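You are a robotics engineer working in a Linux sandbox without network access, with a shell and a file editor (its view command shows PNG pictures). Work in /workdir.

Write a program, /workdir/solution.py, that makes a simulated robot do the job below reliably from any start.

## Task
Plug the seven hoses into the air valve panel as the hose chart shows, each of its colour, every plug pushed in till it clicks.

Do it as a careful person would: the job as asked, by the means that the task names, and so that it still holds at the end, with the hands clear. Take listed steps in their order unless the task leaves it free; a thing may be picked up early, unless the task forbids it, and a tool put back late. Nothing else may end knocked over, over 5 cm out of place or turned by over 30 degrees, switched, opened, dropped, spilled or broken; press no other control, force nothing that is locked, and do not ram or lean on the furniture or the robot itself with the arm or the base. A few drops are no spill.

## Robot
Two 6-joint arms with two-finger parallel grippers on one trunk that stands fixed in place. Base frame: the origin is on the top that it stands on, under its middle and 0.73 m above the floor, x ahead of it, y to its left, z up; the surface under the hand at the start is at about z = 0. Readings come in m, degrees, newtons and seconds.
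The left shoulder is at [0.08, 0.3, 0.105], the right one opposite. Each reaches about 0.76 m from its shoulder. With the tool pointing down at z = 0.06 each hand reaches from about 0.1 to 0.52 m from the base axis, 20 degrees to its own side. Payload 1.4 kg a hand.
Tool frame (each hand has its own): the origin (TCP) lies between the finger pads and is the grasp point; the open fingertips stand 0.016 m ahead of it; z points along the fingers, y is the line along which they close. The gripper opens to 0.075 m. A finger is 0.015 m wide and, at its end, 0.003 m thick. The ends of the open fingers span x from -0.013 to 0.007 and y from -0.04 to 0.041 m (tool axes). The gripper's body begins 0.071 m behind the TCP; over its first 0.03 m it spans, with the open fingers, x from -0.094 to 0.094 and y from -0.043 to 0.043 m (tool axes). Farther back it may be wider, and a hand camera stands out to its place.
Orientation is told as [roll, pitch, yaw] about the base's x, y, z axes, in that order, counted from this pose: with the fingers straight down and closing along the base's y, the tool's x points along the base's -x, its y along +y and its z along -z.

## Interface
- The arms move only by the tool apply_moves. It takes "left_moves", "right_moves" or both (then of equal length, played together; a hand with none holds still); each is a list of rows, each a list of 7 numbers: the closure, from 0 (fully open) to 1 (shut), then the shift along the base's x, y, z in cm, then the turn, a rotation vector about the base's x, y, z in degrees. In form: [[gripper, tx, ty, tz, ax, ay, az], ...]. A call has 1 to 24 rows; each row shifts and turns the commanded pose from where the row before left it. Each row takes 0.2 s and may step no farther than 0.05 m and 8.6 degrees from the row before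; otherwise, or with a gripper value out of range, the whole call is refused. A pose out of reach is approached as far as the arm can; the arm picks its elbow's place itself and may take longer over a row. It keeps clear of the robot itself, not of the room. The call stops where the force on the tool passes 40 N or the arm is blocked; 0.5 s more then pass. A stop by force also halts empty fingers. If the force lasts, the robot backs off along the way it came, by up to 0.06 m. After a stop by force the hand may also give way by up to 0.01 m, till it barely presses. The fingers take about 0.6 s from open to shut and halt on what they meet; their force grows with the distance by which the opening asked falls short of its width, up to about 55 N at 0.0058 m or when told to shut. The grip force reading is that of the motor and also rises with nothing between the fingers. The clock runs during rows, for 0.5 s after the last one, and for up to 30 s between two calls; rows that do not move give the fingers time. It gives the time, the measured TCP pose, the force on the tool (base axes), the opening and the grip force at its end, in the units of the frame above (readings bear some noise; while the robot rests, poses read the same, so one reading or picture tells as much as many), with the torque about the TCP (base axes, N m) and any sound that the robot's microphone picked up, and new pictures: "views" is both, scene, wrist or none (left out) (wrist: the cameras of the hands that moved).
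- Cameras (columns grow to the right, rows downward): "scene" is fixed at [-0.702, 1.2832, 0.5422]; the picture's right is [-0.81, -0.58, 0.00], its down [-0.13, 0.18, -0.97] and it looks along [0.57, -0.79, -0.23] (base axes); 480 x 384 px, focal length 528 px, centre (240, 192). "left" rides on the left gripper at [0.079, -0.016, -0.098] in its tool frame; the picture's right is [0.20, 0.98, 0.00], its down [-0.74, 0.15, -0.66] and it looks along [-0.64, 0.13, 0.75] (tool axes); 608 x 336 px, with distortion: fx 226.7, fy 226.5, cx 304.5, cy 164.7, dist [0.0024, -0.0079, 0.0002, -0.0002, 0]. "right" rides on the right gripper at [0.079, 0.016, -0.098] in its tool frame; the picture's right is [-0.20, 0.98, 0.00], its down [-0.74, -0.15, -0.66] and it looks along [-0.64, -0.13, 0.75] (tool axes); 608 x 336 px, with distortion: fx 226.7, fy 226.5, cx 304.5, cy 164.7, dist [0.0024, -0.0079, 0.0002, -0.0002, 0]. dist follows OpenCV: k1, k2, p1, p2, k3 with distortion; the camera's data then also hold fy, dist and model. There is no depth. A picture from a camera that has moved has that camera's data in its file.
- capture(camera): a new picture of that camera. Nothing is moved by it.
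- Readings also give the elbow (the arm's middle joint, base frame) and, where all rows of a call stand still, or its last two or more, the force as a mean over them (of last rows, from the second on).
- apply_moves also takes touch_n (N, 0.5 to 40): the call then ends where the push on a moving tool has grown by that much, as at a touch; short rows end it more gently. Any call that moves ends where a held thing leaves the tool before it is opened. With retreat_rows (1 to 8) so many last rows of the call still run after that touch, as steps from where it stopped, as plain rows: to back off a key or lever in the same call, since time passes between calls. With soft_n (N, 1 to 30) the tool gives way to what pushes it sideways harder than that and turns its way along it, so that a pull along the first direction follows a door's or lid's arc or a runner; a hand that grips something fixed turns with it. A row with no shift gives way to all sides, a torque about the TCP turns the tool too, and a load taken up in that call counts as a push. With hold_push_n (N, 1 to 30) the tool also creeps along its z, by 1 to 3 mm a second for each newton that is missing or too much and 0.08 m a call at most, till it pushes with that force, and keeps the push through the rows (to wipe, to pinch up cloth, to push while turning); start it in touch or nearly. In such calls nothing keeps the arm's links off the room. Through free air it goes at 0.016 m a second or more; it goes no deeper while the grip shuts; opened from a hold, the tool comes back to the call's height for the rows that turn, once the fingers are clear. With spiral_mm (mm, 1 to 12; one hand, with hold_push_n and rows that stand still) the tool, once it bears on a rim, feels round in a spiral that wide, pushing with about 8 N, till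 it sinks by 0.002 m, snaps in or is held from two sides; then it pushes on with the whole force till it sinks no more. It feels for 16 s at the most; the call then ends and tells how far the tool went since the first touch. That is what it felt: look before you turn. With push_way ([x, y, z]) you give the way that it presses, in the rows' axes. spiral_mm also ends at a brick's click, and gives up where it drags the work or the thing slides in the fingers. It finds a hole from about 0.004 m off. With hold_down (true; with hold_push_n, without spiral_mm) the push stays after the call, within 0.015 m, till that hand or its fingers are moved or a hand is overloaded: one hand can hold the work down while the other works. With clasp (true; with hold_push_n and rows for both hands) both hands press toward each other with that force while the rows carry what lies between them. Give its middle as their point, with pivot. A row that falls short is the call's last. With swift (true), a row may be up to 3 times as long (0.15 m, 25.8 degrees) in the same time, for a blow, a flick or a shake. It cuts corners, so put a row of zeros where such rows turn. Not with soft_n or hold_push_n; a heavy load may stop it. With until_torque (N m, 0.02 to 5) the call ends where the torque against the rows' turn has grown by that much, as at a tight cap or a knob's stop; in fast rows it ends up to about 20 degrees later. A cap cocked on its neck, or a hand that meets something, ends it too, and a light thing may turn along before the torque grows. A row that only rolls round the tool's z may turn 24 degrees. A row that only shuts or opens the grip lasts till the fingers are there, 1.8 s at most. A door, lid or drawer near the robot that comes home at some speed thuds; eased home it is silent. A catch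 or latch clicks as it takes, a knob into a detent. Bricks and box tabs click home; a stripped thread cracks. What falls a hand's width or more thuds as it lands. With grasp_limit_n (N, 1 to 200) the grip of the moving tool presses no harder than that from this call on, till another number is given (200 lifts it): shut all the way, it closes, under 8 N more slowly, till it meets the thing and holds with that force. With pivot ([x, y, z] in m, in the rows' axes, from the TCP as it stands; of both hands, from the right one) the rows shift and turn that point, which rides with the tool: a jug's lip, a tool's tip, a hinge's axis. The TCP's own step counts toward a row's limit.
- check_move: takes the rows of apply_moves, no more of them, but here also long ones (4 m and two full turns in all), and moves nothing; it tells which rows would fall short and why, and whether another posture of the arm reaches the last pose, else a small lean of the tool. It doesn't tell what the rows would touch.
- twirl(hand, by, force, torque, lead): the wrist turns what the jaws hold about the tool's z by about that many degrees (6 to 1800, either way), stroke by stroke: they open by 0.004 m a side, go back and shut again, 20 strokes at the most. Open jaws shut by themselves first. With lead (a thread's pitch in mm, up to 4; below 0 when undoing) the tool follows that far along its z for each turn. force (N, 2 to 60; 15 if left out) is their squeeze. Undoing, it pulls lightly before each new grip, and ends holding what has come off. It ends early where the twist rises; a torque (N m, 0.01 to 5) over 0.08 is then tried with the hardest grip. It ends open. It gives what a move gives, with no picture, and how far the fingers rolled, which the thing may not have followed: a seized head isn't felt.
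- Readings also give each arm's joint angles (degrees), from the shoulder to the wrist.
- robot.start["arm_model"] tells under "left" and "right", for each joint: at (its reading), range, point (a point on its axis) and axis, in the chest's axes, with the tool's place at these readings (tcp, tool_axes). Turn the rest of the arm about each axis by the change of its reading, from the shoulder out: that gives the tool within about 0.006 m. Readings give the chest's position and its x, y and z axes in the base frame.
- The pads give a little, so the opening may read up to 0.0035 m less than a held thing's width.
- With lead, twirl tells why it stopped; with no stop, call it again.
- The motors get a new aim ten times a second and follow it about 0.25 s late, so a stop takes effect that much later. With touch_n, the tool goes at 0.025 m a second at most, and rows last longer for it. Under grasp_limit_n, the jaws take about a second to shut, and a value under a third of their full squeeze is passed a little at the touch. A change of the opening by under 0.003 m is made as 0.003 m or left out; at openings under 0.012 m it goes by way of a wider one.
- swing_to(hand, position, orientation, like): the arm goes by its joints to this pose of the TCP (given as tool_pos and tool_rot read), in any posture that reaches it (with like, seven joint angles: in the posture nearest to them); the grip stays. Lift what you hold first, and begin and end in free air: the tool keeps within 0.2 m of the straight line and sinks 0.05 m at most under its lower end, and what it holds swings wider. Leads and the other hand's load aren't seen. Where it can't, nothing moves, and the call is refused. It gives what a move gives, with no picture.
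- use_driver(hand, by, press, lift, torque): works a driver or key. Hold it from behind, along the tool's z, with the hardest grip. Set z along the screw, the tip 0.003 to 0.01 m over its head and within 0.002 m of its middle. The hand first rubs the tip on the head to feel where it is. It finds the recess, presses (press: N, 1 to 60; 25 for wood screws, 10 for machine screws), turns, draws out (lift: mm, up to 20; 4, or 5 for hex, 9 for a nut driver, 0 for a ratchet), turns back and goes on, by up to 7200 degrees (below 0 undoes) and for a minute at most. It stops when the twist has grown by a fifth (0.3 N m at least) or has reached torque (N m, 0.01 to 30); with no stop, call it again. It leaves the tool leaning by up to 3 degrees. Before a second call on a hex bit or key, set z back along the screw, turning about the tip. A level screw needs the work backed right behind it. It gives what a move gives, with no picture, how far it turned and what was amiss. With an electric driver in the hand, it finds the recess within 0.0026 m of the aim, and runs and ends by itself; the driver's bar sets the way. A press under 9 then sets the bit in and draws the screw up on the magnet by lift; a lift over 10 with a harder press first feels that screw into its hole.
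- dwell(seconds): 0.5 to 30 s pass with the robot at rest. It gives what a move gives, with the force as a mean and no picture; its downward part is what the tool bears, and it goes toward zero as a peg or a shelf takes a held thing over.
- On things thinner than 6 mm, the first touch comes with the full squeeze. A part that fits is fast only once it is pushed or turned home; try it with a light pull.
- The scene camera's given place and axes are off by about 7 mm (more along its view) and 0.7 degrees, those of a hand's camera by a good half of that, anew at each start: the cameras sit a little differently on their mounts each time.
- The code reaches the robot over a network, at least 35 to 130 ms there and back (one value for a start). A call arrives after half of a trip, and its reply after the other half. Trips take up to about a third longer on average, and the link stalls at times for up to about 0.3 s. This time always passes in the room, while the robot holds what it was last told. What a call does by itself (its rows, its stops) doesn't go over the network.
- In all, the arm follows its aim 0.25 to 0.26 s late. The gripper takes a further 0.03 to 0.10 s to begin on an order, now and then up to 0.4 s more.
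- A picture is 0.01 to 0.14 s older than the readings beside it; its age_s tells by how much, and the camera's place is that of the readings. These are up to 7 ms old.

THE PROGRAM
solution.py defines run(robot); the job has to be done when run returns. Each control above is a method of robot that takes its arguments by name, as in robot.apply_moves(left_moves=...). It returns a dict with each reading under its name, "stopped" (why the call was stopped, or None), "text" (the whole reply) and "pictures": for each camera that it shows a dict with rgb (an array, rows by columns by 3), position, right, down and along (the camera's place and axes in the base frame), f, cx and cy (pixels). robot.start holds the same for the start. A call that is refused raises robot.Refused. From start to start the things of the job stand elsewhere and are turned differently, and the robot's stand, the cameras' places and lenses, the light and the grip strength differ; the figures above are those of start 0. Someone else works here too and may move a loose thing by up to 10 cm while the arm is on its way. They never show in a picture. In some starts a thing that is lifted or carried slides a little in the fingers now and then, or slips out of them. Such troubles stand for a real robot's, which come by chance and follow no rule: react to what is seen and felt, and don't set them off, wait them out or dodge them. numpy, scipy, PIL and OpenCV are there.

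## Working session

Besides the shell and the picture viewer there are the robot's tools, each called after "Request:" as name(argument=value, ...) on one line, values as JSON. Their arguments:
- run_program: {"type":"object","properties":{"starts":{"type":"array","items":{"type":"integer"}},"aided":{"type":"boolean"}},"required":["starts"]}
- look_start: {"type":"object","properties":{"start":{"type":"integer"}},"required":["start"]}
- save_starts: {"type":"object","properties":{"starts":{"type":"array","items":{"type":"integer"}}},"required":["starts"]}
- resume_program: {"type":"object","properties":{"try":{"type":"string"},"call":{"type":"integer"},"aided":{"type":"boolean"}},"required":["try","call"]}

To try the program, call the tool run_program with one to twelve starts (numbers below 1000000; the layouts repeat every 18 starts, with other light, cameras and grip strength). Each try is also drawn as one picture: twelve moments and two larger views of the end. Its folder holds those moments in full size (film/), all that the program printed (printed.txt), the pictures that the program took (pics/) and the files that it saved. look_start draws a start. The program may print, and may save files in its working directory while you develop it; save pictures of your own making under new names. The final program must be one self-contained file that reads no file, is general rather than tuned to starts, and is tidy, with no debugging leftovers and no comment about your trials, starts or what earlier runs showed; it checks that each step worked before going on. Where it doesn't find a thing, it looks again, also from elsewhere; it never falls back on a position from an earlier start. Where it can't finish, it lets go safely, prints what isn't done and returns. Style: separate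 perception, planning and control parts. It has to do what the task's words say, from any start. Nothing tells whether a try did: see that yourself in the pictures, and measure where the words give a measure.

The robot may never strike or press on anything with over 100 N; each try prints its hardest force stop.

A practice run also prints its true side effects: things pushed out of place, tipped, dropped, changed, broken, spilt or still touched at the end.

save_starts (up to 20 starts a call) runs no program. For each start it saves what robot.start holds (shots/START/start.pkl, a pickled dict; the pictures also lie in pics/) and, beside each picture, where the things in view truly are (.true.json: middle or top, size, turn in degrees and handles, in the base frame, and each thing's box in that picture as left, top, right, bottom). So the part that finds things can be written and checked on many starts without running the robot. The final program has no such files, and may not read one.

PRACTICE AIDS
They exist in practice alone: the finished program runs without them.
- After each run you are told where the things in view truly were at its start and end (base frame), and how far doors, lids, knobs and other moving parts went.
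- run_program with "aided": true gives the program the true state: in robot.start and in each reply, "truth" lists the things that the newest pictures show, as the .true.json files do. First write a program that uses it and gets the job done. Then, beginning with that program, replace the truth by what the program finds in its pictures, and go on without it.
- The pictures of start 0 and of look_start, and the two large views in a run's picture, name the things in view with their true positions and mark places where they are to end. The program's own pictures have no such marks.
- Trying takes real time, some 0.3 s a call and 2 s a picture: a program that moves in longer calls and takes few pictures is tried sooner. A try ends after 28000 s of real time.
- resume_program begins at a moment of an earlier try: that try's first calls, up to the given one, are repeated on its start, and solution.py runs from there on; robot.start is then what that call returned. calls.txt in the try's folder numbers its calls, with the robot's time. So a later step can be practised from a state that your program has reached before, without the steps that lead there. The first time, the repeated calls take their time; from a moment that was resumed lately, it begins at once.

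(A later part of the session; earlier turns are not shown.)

```bash
cd /workdir; wc -l src/*.py; cat src/a_model.py src/b_geometry.py
```

```text
    92 src/a_model.py
   248 src/b_geometry.py
   335 src/c_track.py
   414 src/d_plug.py
   247 src/e_world.py
   451 src/f_plan.py
   144 src/g_arm.py
   304 src/h_hand.py
   324 src/i_job.py
  2559 total
"""Plugs the seven air hoses into the valve panel as the hose chart shows.

Parts: the known shapes, geometry, perception, planning, control and the job.
Lengths are in metres, joint angles in degrees, other angles in radians.
"""
import collections
import contextlib
import copy
import functools
import itertools
import math
from dataclasses import dataclass

import cv2
import numpy as np
from scipy.ndimage import map_coordinates
from scipy.spatial import cKDTree
from scipy.spatial.transform import Rotation

# ======================================================================================
# Known shapes
# ======================================================================================

MM = 0.001
UP = np.array([0.0, 0.0, 1.0])
SIDES = ("left", "right")

COLOURS = ("red", "yellow", "blue")
HOSE_LENGTHS = {"red": 0.26, "yellow": 0.32, "blue": 0.22}
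Hose = collections.namedtuple("Hose", "colour sockets")
# The hose chart, from the back of the panel to its front, so that finished hoses are least in the way.
CHART = (Hose("red", (12, 14)), Hose("red", (11, 13)), Hose("yellow", (5, 10)), Hose("yellow", (7, 8)),
         Hose("blue", (2, 9)), Hose("blue", (1, 4)), Hose("blue", (3, 6)))
PLUG_SPACING = 0.045
# How much less than its length a hose spans when its free plug trails over the table, and the
# hand's height at which that plug hangs under it.
TRAIL_SLACK, HANGING_HEIGHT = 0.095, 0.21

# The panel in its own frame: x towards the chart, y to the left, z up from the table.
PLATE_TOP, BLOCK_TOP, COLLAR_MID, COLLAR_TOP = 0.0074, 0.0338, 0.0385, 0.0397
COLLAR_RING, COLLAR_ROUND = 0.00662, 0.00107
SOCKETS = {n: np.array(xy) * MM for n, xy in {
    1: (-82, 42), 2: (-82, 0), 3: (-82, -42), 4: (-35, 135), 5: (10, 135), 6: (-35, -135),
    7: (10, -135), 8: (-2, 66), 9: (-20, 0), 10: (-2, -66), 11: (24, 22), 12: (24, -22),
    13: (95, 125), 14: (95, -5)}.items()}
# The sockets from which a hose reaches well out over the table.
OUTER_SOCKETS = (1, 2, 3, 4, 5, 6, 7, 13)
BUTTONS = np.array([(-79, 132), (-79, -132)]) * MM
PLATE = np.array([-118.0, 131.6, -174.8, 174.8]) * MM
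BLOCKS = np.array([(-104.9, 27.8, 100.2, 162.2), (-104.9, 27.8, -162.2, -100.2),
                   (-42.9, 45.8, -89.6, 89.6), (-104.9, -52.3, -67.6, 67.6),
                   (71.7, 117.4, 95.3, 144.5), (71.7, 117.4, -24.5, 24.5)]) * MM
# Cylinder, piston rod and brass valve as boxes (x0, x1, y0, y1, z0, z1).
FITTINGS = np.array([(81, 108, 24, 96, 0, 33), (91, 98, -78, -24, 0, 24),
                     (80, 109, -130, -72, 0, 36), (44, 140, -130, -105, 0, 34)]) * MM
# Outer walls of the blocks that can stand a plug upright: two ends and the inward direction.
WALLS = np.array([(-104.9, -60, -104.9, 60, 0), (-104.9, 108, -104.9, 154, 0), (-104.9, -154, -104.9, -108, 0),
                  (-97, 162.2, 20, 162.2, -90), (-97, -162.2, 20, -162.2, 90),
                  (80, 144.5, 109, 144.5, -90)]) * [MM, MM, MM, MM, math.pi / 180]

# The chart's stand, measured from the green dot on it: the dot's height, the foot's distance
# in front of it, the left and right ends, the top, and how far the face leans back.
DOT_HEIGHT, CHART_FOOT, CHART_LEFT, CHART_RIGHT, CHART_TOP, CHART_LEAN = 0.054, 0.032, 0.05, 0.372, 0.27, 0.52

# The plug along its axis, from the middle of the eight-sided body towards the stem.
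BODY_HALF, BODY_FLAT, STEM_END, STEM_RADIUS = 0.012, 0.0065, 0.026, 0.003
BODY_RINGS = ((0.006, BODY_HALF), (BODY_FLAT, 0.0115), (BODY_FLAT, -0.0115), (0.006, -BODY_HALF))
CONE_END, CONE_RADII, HOSE_RADIUS, RIM_RADIUS, STEM_BEVEL = -0.020, (0.005, 0.0033), 0.002, 0.0054, 0.0015
CONE_RINGS = ((CONE_RADII[0], -BODY_HALF), (CONE_RADII[1], CONE_END))
STEM_RINGS = ((STEM_RADIUS, BODY_HALF), (STEM_RADIUS, STEM_END))
OCTAGON = np.array([(math.cos(a), math.sin(a), 0.0) for a in np.radians(np.arange(22.5, 360, 45))]) / 0.9239

# Outline of the two fingers as the left camera sees them (tool frame, fingers shut).
# The right gripper is the mirror image.
FINGER_OUTLINES = (
    np.array([(-46.9, -1.2, -42.3), (-11.2, -0.1, 13.7), (6.8, 0.3, 16.2), (7.0, -2.6, 14.2),
              (7.2, -7.2, -12.1), (9.1, -23.7, -55.3), (9.2, -23.7, -63.0),
              (-10.4, -23.3, -63.4)]) * MM,
    np.array([(-44.6, 0.6, -37.3), (-5.5, 0.3, 14.7), (7.2, 0.3, 14.8), (7.2, 3.0, 14.5),
              (7.2, 7.8, -11.9), (7.9, 22.7, -49.5), (8.2, 22.5, -71.7)]) * MM)
FULL_OPENING, PICK_OPENING, FINGERTIP = 0.075, 0.03, 0.0155
# Where the pads hold a plug (tool frame), and the places on its axis for a hold by its end or middle.
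PAD, END_HOLD, MIDDLE_HOLD = np.array([0.0005, 0.0, 0.0105]), -0.011, -0.005
# The angles in the tool at which a plug can be pushed into a socket.
UPRIGHT = np.radians((50, 102))
# A finger in steps from its tip (x0, thickness, z0, z1), and the rest of the left hand as boxes.
FINGER_STEPS = np.array([(-8, 4, 9, 15.5), (-16, 6, -1, 9), (-25, 8, -13, -1), (-35, 14, -27, -13),
                         (-47, 20, -42, -27), (-60, 24, -66, -42)]) * MM
HAND_BOXES = np.array([(-94, 10, -45, 45, -170, -66), (62, 95, -34, 2, -118, -84),
                       (10, 62, -22, -2, -130, -105)]) * MM
# The robot's own posts on the table: x, y, radius and height.
POSTS = np.array([(0.0, 0.0, 0.055, 0.6), (0.06, 0.3, 0.05, 0.4), (0.06, -0.3, 0.05, 0.4)])


# ======================================================================================
# Geometry
# ======================================================================================

def unit(v):
    return v / np.maximum(np.linalg.norm(v, axis=-1, keepdims=True), 1e-12)


def turn(rotvec):
    return cv2.Rodrigues(np.asarray(rotvec, float))[0]


def turn_between(R_from, R_to):
    return Rotation.from_matrix(R_to @ R_from.T).as_rotvec()


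def heading(angle):
    return np.array([math.cos(angle), math.sin(angle), 0.0])


def skew(v):
    return np.array([[0, -v[2], v[1]], [v[2], 0, -v[0]], [-v[1], v[0], 0]])


@dataclass
class Pose:
    p: np.ndarray
    R: np.ndarray

    def __matmul__(self, other):
        return Pose(self.p + self.R @ other.p, self.R @ other.R)

    def inverse(self):
        return Pose(-self.R.T @ self.p, self.R.T)

    def apply(self, points):
        return np.asarray(points) @ self.R.T + self.p

    def local(self, points):
        return (np.asarray(points) - self.p) @ self.R

    def shifted(self, shift):
        return Pose(self.p + shift, self.R)

    def moved(self, twist):
        return Pose(self.p + twist[:3], turn(twist[3:]) @ self.R)

    def twist_to(self, other):
        return np.r_[other.p - self.p, turn_between(self.R, other.R)]


def box_distance(points, boxes):
    """Signed distance from each point to each box (x0, x1, y0, y1, z0, z1)."""
    gap = np.maximum(boxes[:, 0::2] - points[:, None], points[:, None] - boxes[:, 1::2])
    return np.linalg.norm(np.maximum(gap, 0), axis=2) + np.minimum(gap.max(2), 0)


def first_hit(boxes, eye, rays):
    """How many ray lengths from the eye each ray first meets one of the boxes."""
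    rays = np.where(np.abs(rays) < 1e-9, 1e-9, rays)[:, None]
    near, far = (boxes[:, 0::2] - eye) / rays, (boxes[:, 1::2] - eye) / rays
    enter, leave = np.minimum(near, far).max(2), np.maximum(near, far).min(2)
    return np.where((enter < leave) & (leave > 0), enter, np.inf).min(1)


def grid(*axes):
    return np.stack(np.meshgrid(*axes, indexing="ij"), -1).reshape(-1, len(axes))


def leaning(direction, lean):
    """Tool axes with the body side towards a heading and the fingers leaning that way."""
    return turn(UP * direction) @ turn([0, -lean, 0]) @ np.diag([-1.0, 1.0, -1.0])


def hose_curve(start, start_way, end, end_way, length):
    """Points on a smooth curve of this length that leaves each end in the given direction."""
    t = np.linspace(0, 1, 25)[:, None]
    chord = (1 - t) ** 2 * (1 + 2 * t) * start + t ** 2 * (3 - 2 * t) * end
    bulge = 3 * t * (1 - t) * ((1 - t) * start_way + t * end_way)
    curves = chord + np.linspace(0.01, length, 30)[:, None, None] * bulge
    return curves[np.abs(np.linalg.norm(np.diff(curves, axis=1), axis=2).sum(1) - length).argmin()]


def panel_boxes(filled=(), shrink=0.0):
    """Everything solid on the plate, with the plugs in the filled sockets, in the panel's frame."""
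    blocks = np.c_[BLOCKS, np.zeros(len(BLOCKS)), np.full(len(BLOCKS), BLOCK_TOP)]
    posts = [(x, y, 0.014, BLOCK_TOP + 0.009) for x, y in BUTTONS] + [(*SOCKETS[n], 0.008, 0.07) for n in filled]
    posts = [(x - half, x + half, y - half, y + half, 0, top) for x, y, half, top in posts]
    return np.vstack([blocks, FITTINGS, posts]) + shrink * np.array([1, -1, 1, -1, 0, -1])


class Kinematics:
    """Closed-form model of one arm: base yaw, three pitch joints, wrist yaw and roll."""

    UPPER, FORE, BEND, WRIST, HAND, ASIDE, SHOULDER = 0.264, 0.2522, 0.2402, 0.074, 0.1662, 0.044, 0.02

    def __init__(self, side, model, chest):
        self.sign = 1 if side == "left" else -1
        self.base = np.array(chest) + [model["point"][0][0], model["point"][0][1], model["point"][1][2]]
        self.low, self.high = np.delete(np.array(model["range"]), 2, axis=0).T

    def chain(self, q):
        """The tool's pose, and a point on each joint's axis with that axis."""
        a = np.radians(q)
        out = heading(-self.sign * a[0])
        across = np.array([-out[1], out[0], 0.0])

        def pitched(angle):
            return math.sin(angle) * out + math.cos(angle) * UP

        shoulder = self.base + self.SHOULDER * out
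        elbow = shoulder + self.UPPER * pitched(a[1])
        wrist = elbow + self.FORE * pitched(a[1] + a[2] - self.BEND)
        pitch, yaw, roll = a[1] + a[2] + a[3], self.sign * (a[4] - math.pi / 2), -self.sign * a[5]
        hub = wrist + self.WRIST * pitched(pitch)
        x0 = pitched(pitch + math.pi / 2)
        z = math.cos(yaw) * pitched(pitch) + math.sin(yaw) * across
        y0 = math.cos(yaw) * across - math.sin(yaw) * pitched(pitch)
        x = math.cos(roll) * x0 + math.sin(roll) * y0
        y = math.cos(roll) * y0 - math.sin(roll) * x0
        tool = Pose(hub + self.HAND * z + self.ASIDE * x, np.array([x, y, z]).T)
        axes = np.array([-self.sign * UP, across, across, across, -self.sign * x0, -self.sign * z])
        return tool, np.array([self.base, shoulder, elbow, wrist, hub, hub]), axes

    def forward(self, q):
        return self.chain(q)[0]

    def inverse(self, tool):
        x, z = tool.R[:, 0], tool.R[:, 2]
        hub = tool.p - self.HAND * z - self.ASIDE * x - self.base
        swing = math.atan2(hub[1], hub[0])
        out = heading(swing)
        across = np.array([-out[1], out[0], 0.0])
        pitch = math.atan2(z @ out, z[2]) % (2 * math.pi)
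        yaw = math.asin(max(-1.0, min(1.0, z @ across)))
        r = math.hypot(hub[0], hub[1]) - self.SHOULDER - self.WRIST * math.sin(pitch)
        h = hub[2] - self.WRIST * math.cos(pitch)
        cos_elbow = (r * r + h * h - self.UPPER ** 2 - self.FORE ** 2) / (2 * self.UPPER * self.FORE)
        if abs(cos_elbow) >= 1:
            return None
        bend = math.acos(cos_elbow)
        lift = math.atan2(r, h) - math.atan2(self.FORE * math.sin(bend), self.UPPER + self.FORE * cos_elbow)
        x0 = math.cos(pitch) * out - math.sin(pitch) * UP
        y0 = math.cos(yaw) * across - math.sin(yaw) * (math.sin(pitch) * out + math.cos(pitch) * UP)
        roll = math.atan2(x @ y0, x @ x0)
        elbow = bend + self.BEND
        return np.degrees([-self.sign * swing, lift, elbow, pitch - lift - elbow,
                           self.sign * yaw + math.pi / 2, -self.sign * roll])

    def margin(self, q):
        """Degrees to the nearest joint limit or to the stretched elbow."""
        return float(min((q - self.low).min(), (self.high - q).min(), q[2] - 26))

    def gravity_torques(self, q):
        tool, at, axes = self.chain(q)
        masses = ((1, 1.3, (at[1] + at[2]) / 2), (2, 1.0, (at[2] + at[3]) / 2),
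                  (3, 0.45, (at[3] + at[4]) / 2), (4, 1.0, at[4] + 0.05 * tool.R[:, 2]))
        torques = np.zeros(6)
        for link, mass, centre in masses:
            lever = centre - at[:link + 1]
            torques[:link + 1] += 9.81 * mass * (lever[:, 0] * axes[:link + 1, 1]
                                                 - lever[:, 1] * axes[:link + 1, 0])
        return torques


class View:
    """One picture with the lens and the pose (right, down, along) of its camera."""

    def __init__(self, picture):
        self.rgb = np.ascontiguousarray(picture["rgb"][..., :3])
        self.grey = cv2.GaussianBlur(self.rgb.astype(np.float32).mean(2), (0, 0), 0.5)
        u, _, vt = np.linalg.svd(np.column_stack([picture["right"], picture["down"], picture["along"]]))
        self.pose = Pose(np.array(picture["position"], float), u @ vt)
        self.focal = np.array([picture["f"], picture.get("fy", picture["f"])])
        self.centre = np.array([picture["cx"], picture["cy"]])
        self.dist = np.array(picture.get("dist", np.zeros(5)), float)
        self.size = np.array(self.grey.shape[::-1])
        self.horizon = np.full(self.grey.shape, np.inf)
        red, green, blue = cv2.GaussianBlur(self.rgb.astype(np.float32), (0, 0), 0.5).transpose(2, 0, 1)
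        tints = np.array([red - 1.2 * green, green - 1.2 * blue, blue - np.maximum(red, 0.6 * green)])
        # From 0 to 1, how surely a pixel has each of the hoses' colours.
        self.colours = np.clip(tints / (np.array([red, green, blue]) + 12) / 0.42, 0, 1)

    def at(self, pose):
        other = copy.copy(self)
        other.pose = pose
        return other

    def cut_off(self, horizon):
        """This view with nothing shown beyond the given distance at each pixel."""
        other = copy.copy(self)
        other.horizon = np.minimum(self.horizon, horizon)
        return other

    def behind(self, frame, boxes):
        """This view without what the boxes, given in that frame, hide."""
        width, height = self.size // 2
        rays = self.rays(grid(np.arange(height), np.arange(width))[:, ::-1] * 2 + 0.5) @ frame.R
        distance = first_hit(boxes, frame.local(self.pose.p), rays).reshape(height, width)
        return self.cut_off(np.kron(distance, np.ones((2, 2))) + 0.003)

    def of(self, colour):
        """This view without what hoses of the other colours hide."""
        others = np.delete(self.colours, COLOURS.index(colour), axis=0).max(0)
        return self.cut_off(np.where(others > 0.6, 0, np.inf))

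    def _distortion(self, x, y):
        k1, k2, p1, p2, k3 = self.dist
        r2 = np.minimum(x * x + y * y, 4.0)
        gain = r2 * (k1 + r2 * (k2 + r2 * k3))
        return (x * gain + 2 * p1 * x * y + p2 * (r2 + 2 * x * x),
                y * gain + 2 * p2 * x * y + p1 * (r2 + 2 * y * y))

    def project(self, points):
        local = self.pose.local(points)
        depth = np.maximum(local[..., 2], 1e-3)
        x, y = np.clip(local[..., 0] / depth, -20, 20), np.clip(local[..., 1] / depth, -20, 20)
        dx, dy = self._distortion(x, y)
        return np.stack([x + dx, y + dy], -1) * self.focal + self.centre

    def rays(self, pixels):
        seen = (np.asarray(pixels, float) - self.centre) / self.focal
        x, y = seen[..., 0], seen[..., 1]
        for _ in range(4):
            dx, dy = self._distortion(x, y)
            x, y = seen[..., 0] - dx, seen[..., 1] - dy
        return unit(np.stack([x, y, np.ones_like(x)], -1) @ self.pose.R.T)

    def on_level(self, pixels, z):
        rays = self.rays(pixels)
        return self.pose.p + rays * ((z - self.pose.p[2]) / np.minimum(rays[..., 2], -1e-3))[..., None]

    def depth(self, points):
        return self.pose.local(points)[..., 2]

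    def shows(self, points, border=3):
        """Which points lie in the picture and are not known to be hidden."""
        pixels = self.project(points)
        inside = ((pixels >= border) & (pixels <= self.size - 1 - border)).all(-1)
        index = np.clip(np.rint(pixels), 0, self.size - 1).astype(int)
        near = np.linalg.norm(points - self.pose.p, axis=-1) < self.horizon[index[..., 1], index[..., 0]]
        return inside & near & (self.depth(points) > 0.02)

    def sample(self, image, points):
        pixels = self.project(points)
        return map_coordinates(image, [pixels[..., 1], pixels[..., 0]], order=1, mode="nearest")
```

```bash
cd /workdir; cat src/i_job.py src/h_hand.py
```

```text
# ======================================================================================
# The job
# ======================================================================================

class Job:
    TRIES, ROUNDS = 9, 3

    def __init__(self, robot):
        start = robot.start
        kinematics = {side: Kinematics(side, start["arm_model"][side], start["chest position"]) for side in SIDES}
        mounts = {side: read_pose(start, side).inverse() @ View(start["pictures"][side]).pose for side in SIDES}
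        self.robot, self.calibration = robot, Calibration(kinematics, mounts)
        self.world = World(self.calibration)
        self.hands = {side: Hand(Arm(robot, side, self.calibration), self.world) for side in SIDES}
        self.active, self.lost_at = None, None

    # ---------------------------------------------------------------- moving about

    def rest_pose(self, side):
        """A pose for this hand that leaves the panel to the other one and keeps off the hoses."""
        kinematics, soft = self.calibration.kinematics[side], SoftThings(self.world.soft_things())
        poses = [Pose(np.r_[kinematics.base[:2], 0.19] + 0.22 * heading(swing), leaning(swing, 0.4))
                 for swing in kinematics.sign * np.array([0.8, 1.1, 1.4])]
        return min(poses, key=lambda pose: soft.cost(side, pose, FULL_OPENING, 0.06))

    def use(self, side, things):
        """The hand of that side, after the other one has made room."""
        if self.active not in (None, side):
            self.hands[self.active].travel(self.rest_pose(self.active), things)
        self.active = side
        return self.hands[side]

    def look_from_best(self, choose, things, least):
        """The view from the pose that choose(viewpoints, joints, soft things) likes best, or None."""
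        soft, options = SoftThings(things), []
        for side, hand in self.hands.items():
            worth, tool = choose(hand.viewpoints, hand.arm.q, soft)
            options.append((worth * (1.0 if side == self.active else 0.6), side, tool))
        worth, side, tool = max(options, key=lambda option: option[0])
        if worth <= least:
            return None
        hand = self.use(side, things)
        hand.travel(tool, things, FULL_OPENING)
        return hand.look()

    # ---------------------------------------------------------------- finding things

    def take_in(self, view):
        """Notes the chart in a view and drops the plugs that have gone; returns it without the panel."""
        world = self.world
        view = view.behind(self.calibration.panel, panel_boxes(tuple(world.seated)))
        for dot in find_chart_dots(view, self.calibration.panel):
            world.dot = dot if world.dot is None else (world.dot + dot) / 2
        for plug in list(world.plugs):
            around = plug.pose.p + grid((-0.01, 0, 0.01), (-0.01, 0, 0.01), [0.0])
            if (shows_well(view.of(plug.colour), around).all()
                    and fullness(view, plug.colour, around, 0.004).max() < 0.3):
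                world.forget(plug)
        return view

    def on_table(self, points):
        """Which points lie where a plug can lie on the table and be reached."""
        reach = np.linalg.norm(points[:, None, :2] - POSTS[1:, :2], axis=2).min(1)
        return (points[:, 0] > 0.0) & (reach < 0.68) & (self.world.gaps(points) > 0.003)

    def note_lying(self, view):
        for colour in COLOURS:
            for plug in find_lying_plugs(view, colour, self.on_table):
                if plug.score > 0.85:
                    self.world.note(plug)

    def find_panel(self):
        """Looks over the table with both hands until the panel's edges are matched; returns the views."""
        shots = []
        for swings in ((-0.6,), (-1.1, 0.0), (0.5,)):
            for side, hand in self.hands.items():
                arm = hand.arm
                for swing in np.multiply(swings, arm.kinematics.sign):
                    tool = Pose(np.r_[arm.kinematics.base[:2], 0.14] + 0.3 * heading(swing), leaning(swing, 0.0))
                    hand.run(joint_line(arm.q, arm.kinematics.inverse(tool)))
                    view = arm.picture()
                    shots.append((*search_panel(view.at(self.calibration.camera(side, arm.q))), side, arm.q, view))
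                hand.run(joint_line(arm.q, arm.kinematics.inverse(self.rest_pose(side))))
            shots.sort(key=lambda shot: -shot[0])
            self.calibration.place_panel(shots[0][1])
            views, matched = [], 0
            for _, _, side, q, view in shots:
                self.calibration.arm_moved(side, q)
                matched = max(matched, self.calibration.see_panel(side, q, view, ()))
                views.append(view.at(self.calibration.camera(side, q)))
            if shots[0][0] > 150 and matched > 130:
                return views
        raise Trouble("the valve panel was not found")

    def survey(self, enough, views=(), middle=None):
        """Looks over the table round the panel, or round a point, until enough() or all is seen."""
        places = grid(np.arange(0.06, 0.7, 0.03), np.arange(-0.81, 0.82, 0.03), [BODY_FLAT])
        if middle is None:
            distance = box_distance(self.calibration.panel.local(places), np.r_[PLATE, -1, 1][None])[:, 0]
            weights = np.exp(-(distance / 0.16) ** 2)
        else:
            weights = np.exp(-(np.linalg.norm(places - middle, axis=1) / 0.13) ** 2)
        keep = self.on_table(places) & (weights > 0.02)
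        places, weights, views = places[keep], weights[keep], list(views)
        for _ in range(16):
            for view in views:
                self.note_lying(view)
                weights[np.all([shows_well(view, places + shift) for shift in 0.015 * np.r_[np.eye(3), -np.eye(3)]],
                               axis=0)] *= 0.1
            if enough():
                return
            view = self.look_from_best(lambda poses, q, soft: poses.to_cover(places, weights, q, soft),
                                       self.world.soft_things(), 0.2)
            if view is None:
                return
            views = [self.take_in(view)]

    def scan(self, colour, middle, radius, likely, anchor=None):
        """A plug of this colour, in any posture within a radius, that is not among the known ones."""
        world, views = self.world, []
        things = world.soft_things() + ([] if anchor is None else world.hanging_hose(anchor))
        known = cKDTree([other.pose.p for other in world.loose(colour)] + [world.seat(n).p for n in world.seated]
                        + [POSTS[0, :3]])

        def allowed(points):
            return ((world.gaps(points) > 0.003) & (np.linalg.norm((points - middle)[:, :2], axis=1) < radius)
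                    & (known.query(points)[0] > 0.018))

        def likelihood(candidate):
            if anchor is None:
                return candidate.score
            ties = np.mean([joined(view, colour, world.seat(anchor).p, candidate.pose.p) for view in views])
            return candidate.score + ties - 10 * max(0.0, -world.slack(anchor, candidate.rear, -candidate.axis))

        around = middle * (1, 1, 0) + np.array([r * heading(a) + UP * z for r in np.array([0.25, 0.5, 0.8]) * radius
                                                for a in np.arange(12) * math.pi / 6 for z in (0.01, 0.045)])
        places, plug = likely * (1, 1, 0) + grid((-0.04, 0, 0.04), (-0.04, 0, 0.04), [0.015]), None
        for count in range(1, 10):
            free = places[world.gaps(places) > 0.002]
            view = self.look_from_best(lambda poses, q, soft: poses.to_inspect(free, views, q, soft), things, 0.0)
            if view is None:
                break
            views.append(self.take_in(view))
            if count > 1:
                found = find_plugs(views, colour, allowed, middle, radius)
                plug = max((one for one in found if known.query(one.pose.p)[0] > 0.018), key=likelihood, default=None)
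            if plug is not None:
                places = plug.pose.apply(np.outer((-0.012, 0.0, 0.012), UP))
                if sum(view.of(colour).shows(places).all() for view in views) >= 3 or plug.score > 0.9:
                    break
                continue
            hints = plug_hints(views, colour, allowed, middle, radius)
            places = hints[np.argsort(np.linalg.norm(hints - likely, axis=1))[:12]] if len(hints) else around
        return plug

    def candidates(self, colour, anchor):
        """The plugs from which the next one is to be taken."""
        world = self.world
        if anchor is not None:
            plug = self.scan(colour, world.mouth(anchor), HOSE_LENGTHS[colour] - 0.05, self.lost_at, anchor)
            if plug is None:
                world.forget(*world.loose(colour))
                raise Stuck(f"the other plug of the hose in socket {anchor} was not found")
            return [plug]
        if self.lost_at is not None:
            count = len(world.loose(colour))
            self.survey(lambda: len(world.loose(colour)) > count, middle=self.lost_at)
            plug = None if len(world.loose(colour)) > count else self.scan(colour, self.lost_at, 0.18, self.lost_at)
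            if plug is not None:
                world.note(plug)
            self.lost_at = None
        if not world.loose(colour):
            self.survey(lambda: world.loose(colour))
        if not world.loose(colour):
            self.lost_at = self.calibration.panel.p
            raise Trouble(f"no loose {colour} plug was found")
        return world.loose(colour)

    def inspect(self):
        """Looks at all seated plugs; those that are missing count as unplugged again."""
        world, unseen, views = self.world, list(self.world.seated), []
        while unseen and len(views) < 8:
            places = np.array([world.seat(socket).p for socket in unseen]) + BODY_HALF * UP
            view = self.look_from_best(lambda poses, q, soft: poses.to_inspect(places, views, q, soft, 0.3),
                                       world.soft_things(), 0.0)
            if view is None:
                break
            views.append(view)
            for socket in list(unseen):
                shares = [plug_share(view, world.seated[socket].colour, world.seat(socket)) for view in views]
                votes = sum((share > 0.7) - (share < 0.35) for share in shares if share is not None)
                if votes < -1:
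                    print(f"The plug in socket {socket} has come out.")
                    del world.seated[socket]
                if votes < -1 or votes > 0:
                    unseen.remove(socket)

    # ---------------------------------------------------------------- plugging

    def plug_in(self, hose, source, daring):
        """Brings a plug of the hose into a socket: the one in the source socket, or else a loose one."""
        world = self.world
        anchor = next((n for n in world.ends(hose) if n != source), None)
        plugs = self.candidates(hose.colour, anchor) if source is None else [Plug(hose.colour, world.seat(source))]
        world.seated.pop(source, None)
        try:
            _, grasp = Planner(world, hose, daring).grasp(plugs, self.active)
            if grasp is None:
                raise Stuck(f"no {hose.colour} plug can be reached")
            partner = world.partner(grasp.plug)
            things = world.soft_things() + ([] if anchor is None else world.hanging_hose(anchor, grasp.plug))
            hand = self.use(grasp.side, things)
            self.lost_at = grasp.plug.pose.p
            if source is None:
                hand.take(grasp, things)
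            else:
                hand.unplug(grasp, source, things)
        except Trouble:
            if source is not None:
                world.seated[source] = hose
            raise
        world.forget(grasp.plug, partner)
        hand.leash = None if anchor is None else (anchor, grasp.outlet)
        planner = Planner(world, hose, daring)
        try:
            insertion = self.bring_home(hand, planner)
        except Trouble:
            hand.put_down(planner.lay_down(hand.side, hand.held, grasp.outlet, hand.arm.tool), world.soft_things())
            self.lost_at = hand.arm.tool.p
            raise
        world.seated[insertion.socket], self.lost_at = hose, insertion.landing

    def bring_home(self, hand, planner):
        """Stands the held plug upright, if need be, and inserts it; returns the insertion."""
        things = self.world.soft_things()
        for _ in range(6):
            cost, insertion = planner.insertion(hand.side, hand.held, hand.grasp.outlet, hand.arm.q)
            swivel_cost, swivel = planner.swivel(hand.side, hand.held, hand.grasp.outlet, hand.arm.q)
            if swivel_cost < cost:
                hand.stand_up(swivel, things)
            elif insertion is None:
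                break
            elif hand.insert(insertion, things):
                return insertion
        raise Trouble("the plug could not be brought upright")

    def is_done(self, hose):
        return sorted(self.world.ends(hose)) == sorted(hose.sockets)

    def connect(self, hose):
        """Plugs one hose in at both ends, trying anew after any trouble."""
        world, failures, setbacks = self.world, 0, 0
        if any(world.seated.get(socket, hose) != hose for socket in hose.sockets):
            return
        while failures < self.TRIES and not self.is_done(hose):
            ends = world.ends(hose)
            source = next((n for n in ends if (n not in hose.sockets if len(ends) == 2 else setbacks > 2)), None)
            if ends and self.lost_at is None:
                self.lost_at = world.mouth(ends[0])
            try:
                if any(hand.arm.pops for hand in self.hands.values()):
                    for hand in self.hands.values():
                        hand.arm.pops = 0
                    self.inspect()
                else:
                    self.plug_in(hose, source, 0.4 * failures)
                    setbacks = 0
            except Trouble as trouble:
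                failures += 1
                setbacks = (setbacks + (3 if isinstance(trouble, Stuck) else 1)) * bool(world.ends(hose))
                print(f"Hose {hose.sockets[0]}-{hose.sockets[1]}: {trouble}; trying again.")
                self.let_go()
        self.lost_at = None

    def let_go(self):
        """Opens and lifts a hand that has been left down among the things."""
        if self.active is not None and self.hands[self.active].arm.tool.p[2] < 0.1:
            with contextlib.suppress(Trouble):
                self.hands[self.active].release()

    def prepare(self):
        for side, hand in self.hands.items():
            self.calibration.see_fingers(side, View(self.robot.start["pictures"][side]), hand.arm.width)
        views = [self.take_in(view) for view in self.find_panel()]
        for side, hand in self.hands.items():
            lens = View(self.robot.start["pictures"][side]).at(self.calibration.mount(side))
< truncated lines 289-333 >
...under the socket's mouth, the force, and a lean.
    PUSH = ([(0.005, 1, 0, 0)] * 2
            + [(0.007, 4, 0, 0), (0.009, 8, 0, 0), (0.011, 12, 0, 0), (0.012, 16, 0, 0), (0.014, 20, 0, 0)])
    FIRM_PUSH = [(0.015, 24, 0, 0), (0.015, 27, 0, 0)]
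    WOBBLE = [(0.014, 24, 0.045 * math.cos(a), 0.045 * math.sin(a)) for a in np.arange(12) * math.pi / 5] + FIRM_PUSH
    PULLS = ((4, 8, 12, 15), (18, 21), (24, 27))

    def __init__(self, arm, world):
        self.arm, self.world, self.side, self.calibration = arm, world, arm.side, world.calibration
        self.held = self.grasp = self.leash = self.viewpoints = None
        self.last_angle = math.inf

    def joints(self, tool):
        q = self.calibration.joints(self.side, tool)
        if q is None or self.arm.kinematics.margin(q) < -1:
            raise Trouble("a pose is out of reach")
        return q

    def run(self, path, **options):
        stopped = self.arm.follow(path, **options)
        if stopped or np.abs(self.arm.q - path[-1]).max() > 6:
            raise Trouble(f"the {self.side} arm was held up")

    def glide(self, tool, step=0.015, **options):
        self.run([self.joints(pose) for pose in line(self.arm.tool, tool, step)], **options)

    def settle(self, tool, tolerance):
        for _ in range(4):
            if np.linalg.norm((self.arm.tool.p - tool.p) * (1, 1, 0.4)) > tolerance:
                self.glide(tool)

    def feel_down(self, tool, step=0.004):
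        """Goes towards a pose until something is touched; returns whether it was."""
        path = [self.joints(pose) for pose in line(self.arm.tool, tool, step)]
        return bool(self.arm.follow(path, rest=0, touch_n=3))

    def back_off(self, shift):
        """Eases any push, then moves by as much of the shift as is in reach."""
        tool = self.arm.tool
        poses = itertools.takewhile(lambda pose: self.calibration.margin(self.side, pose) > 0,
                                    line(tool, tool.shifted(shift), 0.012))
        self.arm.follow([self.arm.q] + [self.joints(pose) for pose in poses], touching=True)

    def travel(self, tool, things, opening=None, lift=0.0):
        """Goes to a pose through free air, keeping off these soft things as far as can be."""
        if opening is not None:
            self.arm.closure = 1 - opening / FULL_OPENING
        width = 0.013 if self.held is not None else round(FULL_OPENING * (1 - self.arm.closure), 3)
        path = plan_route(self.world, SoftThings(things), self.side, self.arm.q, self.joints(tool), width,
                          self.held, self.leash, lift)
        if path is None:
            raise Trouble(f"no free way for the {self.side} hand")
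        self.run(path)

    def look(self):
        """A view from this hand, after the panel in it has been used to tell where the hand is."""
        view = self.arm.picture()
        self.calibration.see_panel(self.side, self.arm.q, view, tuple(self.world.seated))
        return view.at(self.calibration.camera(self.side, self.arm.q))

    def find_again(self, grasp, drop=0.0):
        """Updates the grasp from a new view; drop is how much higher the hand was reckoned than it is."""
        view = self.look()
        plug = refind_plug(view.at(view.pose.shifted(-drop * UP)), grasp.plug)
        if plug is not None:
            grasp.plug.pose = plug.pose
        return plug is not None

    def take(self, grasp, things):
        """Takes a loose plug and lifts it."""
        way, planned = approach_way(grasp.plug, grasp.tool), grasp.plug.pose
        self.travel(grasp.tool.shifted(0.045 * way), things, PICK_OPENING)
        if not self.find_again(grasp):
            self.world.forget(grasp.plug)
            raise Trouble(f"the {grasp.plug.colour} plug is no longer where it was")
        for correction in range(4):
            if self.calibration.margin(self.side, grasp.tool) < 0 or grasp.plug.axis @ planned.R[:, 2] < 0.7:
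                raise Trouble(f"the {grasp.plug.colour} plug has moved")
            drop = self.reach_for(grasp, way)
            if not self.find_again(grasp, drop):
                break
            error = grasp.tool.p - self.arm.tool.p
            miss = np.linalg.norm((error - grasp.closing * 0.6 * (error @ grasp.closing))[:2])
            if miss < 0.0025 + 0.001 * correction:
                break
        else:
            raise Trouble(f"the {grasp.plug.colour} plug keeps moving away")
        if self.arm.tool.p[2] - drop > grasp.tool.p[2] + 0.006:
            raise Trouble("the fingers did not get down to the plug")
        self.close_on(grasp, drop)
        self.back_off(0.04 * UP)

    def close_on(self, grasp, drop=0.0):
        self.arm.grip(0.0)
        if not 0.0105 < self.arm.width < 0.0155:
            raise Trouble("the fingers did not close on the plug's body")
        seen = self.arm.tool.shifted(-drop * UP).inverse() @ grasp.plug.pose
        self.held = Pose(seen.p * (1, 0, 1), spin_frame(seen.R[:, 2] * (1, 0, 1), np.array([0.0, 1.0, 0.0])))
        self.grasp, self.last_angle = grasp, math.inf

    def unplug(self, grasp, socket, things):
        """Takes the plug that sits in a socket and draws it straight out."""
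        self.travel(grasp.tool.shifted(0.04 * approach_way(grasp.plug, grasp.tool)), things, PICK_OPENING)
        for tolerance in (0.004, 0.0015):
            self.look()
            grasp.plug.pose = self.world.seat(socket)
            self.glide(grasp.tool, 0.008)
            self.settle(grasp.tool, tolerance)
        self.close_on(grasp)
        pops, q = self.arm.pops, self.joints(self.arm.tool.shifted(0.003 * UP))
        for forces in self.PULLS:
            self.arm.follow([q] * len(forces), [self.arm.load_for(q, self.tip, UP * force) for force in forces],
                            touching=True)
            if self.tip[2] > COLLAR_TOP:
                self.arm.pops = pops
                self.back_off(max(0.005, COLLAR_TOP + 0.03 - self.tip[2]) * UP)
                return
        self.arm.follow([q], touching=True)
        raise Trouble(f"the plug did not come out of socket {socket}")

    def reach_for(self, grasp, way):
        """Brings the open fingers round the plug; returns the hand's error in height, if it touched."""
        room = self.world.headroom(self.side, grasp.tool, PICK_OPENING)
        if room > 0.002:
            self.glide(grasp.tool, 0.008)
            self.settle(grasp.tool, 0.002)
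            return 0.0
        above = grasp.tool.shifted(-room * UP + 0.008 * way)
        if np.linalg.norm(self.arm.tool.p - above.p) < 0.02:
            self.back_off(0.006 * UP)
        self.glide(above, 0.008)
        if not self.feel_down(grasp.tool.shifted(-(room + 0.012) * UP)):
            return 0.0
        return self.world.headroom(self.side, self.arm.tool, PICK_OPENING)

    @property
    def tip(self):
        return (self.arm.tool @ self.held).apply(UP * STEM_END)

    def measure_held(self, view, miss):
        """Measures how the plug lies between the fingers; keeps what was known where it is hidden."""
        if self.arm.width < 0.0095:
            raise Trouble("the plug has slipped out")
        view = view.at(self.calibration.mount(self.side))
        held, clear = fit_held_plug(view, self.grasp.plug.colour, self.held, miss)
        if held is None or (clear and not -0.0155 < hold_place(held) < 0.003):
            raise Trouble("the plug does not sit well in the fingers")
        upright = UPRIGHT[0] < hold_angle(held) < UPRIGHT[1]
        confirmed, self.last_angle = abs(hold_angle(held) - self.last_angle) < 0.06, hold_angle(held)
        self.held = held if clear or confirmed or not upright else slid_to(view, self.held, miss)

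    def see_held(self):
        self.measure_held(self.look(), off_pads)

    def see_held_again(self):
        """The same for a plug whose distance from the camera is already known."""
        eye, before = self.calibration.mount(self.side).p, self.held

        def distance(held):
            return np.linalg.norm(held.apply(UP * BODY_HALF) - eye)

        self.measure_held(self.look(), lambda held: distance(held) - distance(before))

    def see_pressed(self):
        """A view, and the tool's pose by that view, while a push bends the arm."""
        view, calibration = self.arm.picture(), self.calibration.strained(self.side)
        calibration.see_panel(self.side, self.arm.q, view, tuple(self.world.seated))
        return view, calibration.tool(self.side, self.arm.q)

    def stand_up(self, swivel, things):
        """Turns the plug between the pads against a wall until it points straight down."""
        self.travel(swivel.pose(self.world, self.held, 0.0, 0.008)[0].shifted(0.025 * UP), things)
        before = hold_angle(self.held)
        self.see_held()
        if abs(hold_angle(self.held) - before) > 0.3:
            return
        self.arm.grip(0.0, self.LIGHT_GRIP)
        self.glide(swivel.pose(self.world, self.held, 0.0, 0.006)[0], 0.008)
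        inward, path, loads = self.calibration.panel.R @ swivel.inward, [], []
        for share, gap, force in ([(0, 0.003, 0), (0, 0, 1.5), (0, 0, 2.5), (0, 0, 2.5)]
                                  + [(share, 0, 2.5) for share in np.linspace(0, 1, 17)[1:]] + [(1, 0, 3.5)]):
            tool, held, tip = swivel.pose(self.world, self.held, share, gap)
            path.append(self.joints(tool))
            loads.append(self.arm.load_for(path[-1], tip, inward * force))
        self.run(path, loads=loads)
        self.held = held
        self.arm.grip(0.0)
        self.back_off(0.035 * UP - 0.008 * inward)
        self.see_held()

    def hover(self, target, height, tolerance):
        """Brings the plug's tip to a height from which a dip sets it on a point."""
        for count in range(5):
            way, lean = self.arm.dip_way(self.tip), np.cross(UP, (self.arm.tool @ self.held).R[:, 2])
            error = target + way / way[2] * height - self.tip
            aside = np.linalg.norm(error - way / way[2] * error[2])
            if aside < tolerance * (1 + 0.2 * count) and -0.005 < error[2] < 0.7 * height:
                return
            self.arm.nudge(self.tip, np.r_[error, unit(lean) * max(0.0, np.linalg.norm(lean) - 0.035)])

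    def dip(self, depth, force, touching=False):
        """Sets the plug's tip down; returns how far it then seems to be under the socket's mouth."""
        self.arm.dip(self.tip, depth + (0 if touching else self.tip[2] - COLLAR_TOP), force, touching)
        return COLLAR_TOP - self.tip[2]

    def rise(self, height):
        self.arm.rise(self.tip, COLLAR_TOP + height - self.tip[2])

    def gauge(self, spot):
        """Rests the plug's tip on a collar, which tells how far it is from the camera; False if it is not felt."""
        self.hover(spot, 0.006, 0.001)
        if abs(self.dip(0.005, 3)) > 0.005:
            self.rise(0.008)
            self.see_held()
            return False
        view, tool = self.see_pressed()
        self.measure_held(view, lambda held: (tool @ held).apply(UP * STEM_END)[2] - COLLAR_TOP)
        self.rise(0.004)
        return True

    def peck(self, socket):
        """Sets the tip down where the mouth most likely is, again and again; returns whether the stem sank in."""
        self.hover(self.world.mouth(socket), 0.003, 0.0015)
        self.look()
        search = MouthSearch(self.world.mouth(socket))
        for _ in range(7):
            self.hover(search.best(), 0.003, 0.0005)
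            depth, landed = self.dip(0.003, 2.5), self.tip
            if not -0.0005 < depth < 0.0008 and (depth > 0.0033 or self.dip(0.001, 6, True) > 0.003):
                return True
            search.missed(landed)
            self.rise(0.0035)
        return False

    def find_mouth(self, insertion):
        """Feels for the socket until the stem sinks in."""
        for spot in self.COLLAR_SPOTS @ [insertion.closing, np.cross(insertion.closing, UP)]:
            if self.gauge(self.world.mouth(insertion.socket) + spot) and self.peck(insertion.socket):
                return
        self.back_off(0.03 * UP)
        raise Trouble(f"the mouth of socket {insertion.socket} was not found")

    def press(self, entry, steps, touching=True):
        """Holds the plug upright about its tip, which has entered at this place, and pushes it down."""
        path, loads = [], []
        for depth, force, *lean in steps:
            axis = unit(np.r_[lean, -1])
            path.append(self.joints(tool_for(entry.p - depth * UP - STEM_END * axis, axis, entry.R[:, 0], self.held)))
            loads.append(self.arm.load_for(path[-1], entry.p, -UP * force))
        self.arm.follow(path, loads, rest=1, touching=touching)

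    def push_home(self):
        """Pushes a plug whose stem has entered till it clicks, then eases off; returns whether it did."""
        entry, clicks = Pose(np.r_[self.tip[:2], COLLAR_TOP], (self.arm.tool @ self.held).R), self.arm.clicks
        self.press(entry, self.PUSH, False)
        if self.arm.clicks == clicks:
            self.press(entry, self.FIRM_PUSH)
        if self.arm.clicks == clicks:
            self.press(entry, [(0.008, 3, 0, 0)])
            self.see_held_again()
            self.press(entry, self.PUSH[3:] + self.WOBBLE)
        self.press(entry, [(0.013, 0, 0, 0)])
        return self.arm.clicks > clicks

    def insert(self, insertion, things):
        """Pushes the plug into the socket till it clicks; returns False if it has to be planned anew."""
        if insertion.outset is not None:
            self.travel(insertion.outset, things, lift=HANGING_HEIGHT)
        self.travel(insertion.tool(self.world, self.held, 0.014).shifted(0.005 * insertion.closing), things)
        before = hold_angle(self.held)
        self.see_held()
        tools = [insertion.tool(self.world, self.held, height) for height in (0.006, -0.014)]
        if abs(hold_angle(self.held) - before) > 0.2 or min(self.calibration.margin(self.side, t) for t in tools) < 1:
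            return False
        self.find_mouth(insertion)
        if not self.push_home():
            self.back_off(0.04 * UP)
            raise Trouble(f"the plug did not click in socket {insertion.socket}")
        self.release()
        return True

    def release(self):
        self.arm.grip(0.025)
        self.held = self.grasp = self.leash = None
        self.back_off(0.045 * unit(UP - self.arm.tool.R[:, 2]))

    def put_down(self, tool, things):
        """Sets a plug that is still held down from this pose, or else from where the hand is, and lets go."""
        if self.arm.width > 0.003:
            with contextlib.suppress(Trouble):
                if tool is not None:
                    self.travel(tool, things)
            with contextlib.suppress(Trouble):
                room = self.world.headroom(self.side, self.arm.tool, PICK_OPENING)
                self.feel_down(self.arm.tool.shifted(-min(room - 0.004, self.tip[2]) * UP))
        self.release()
```

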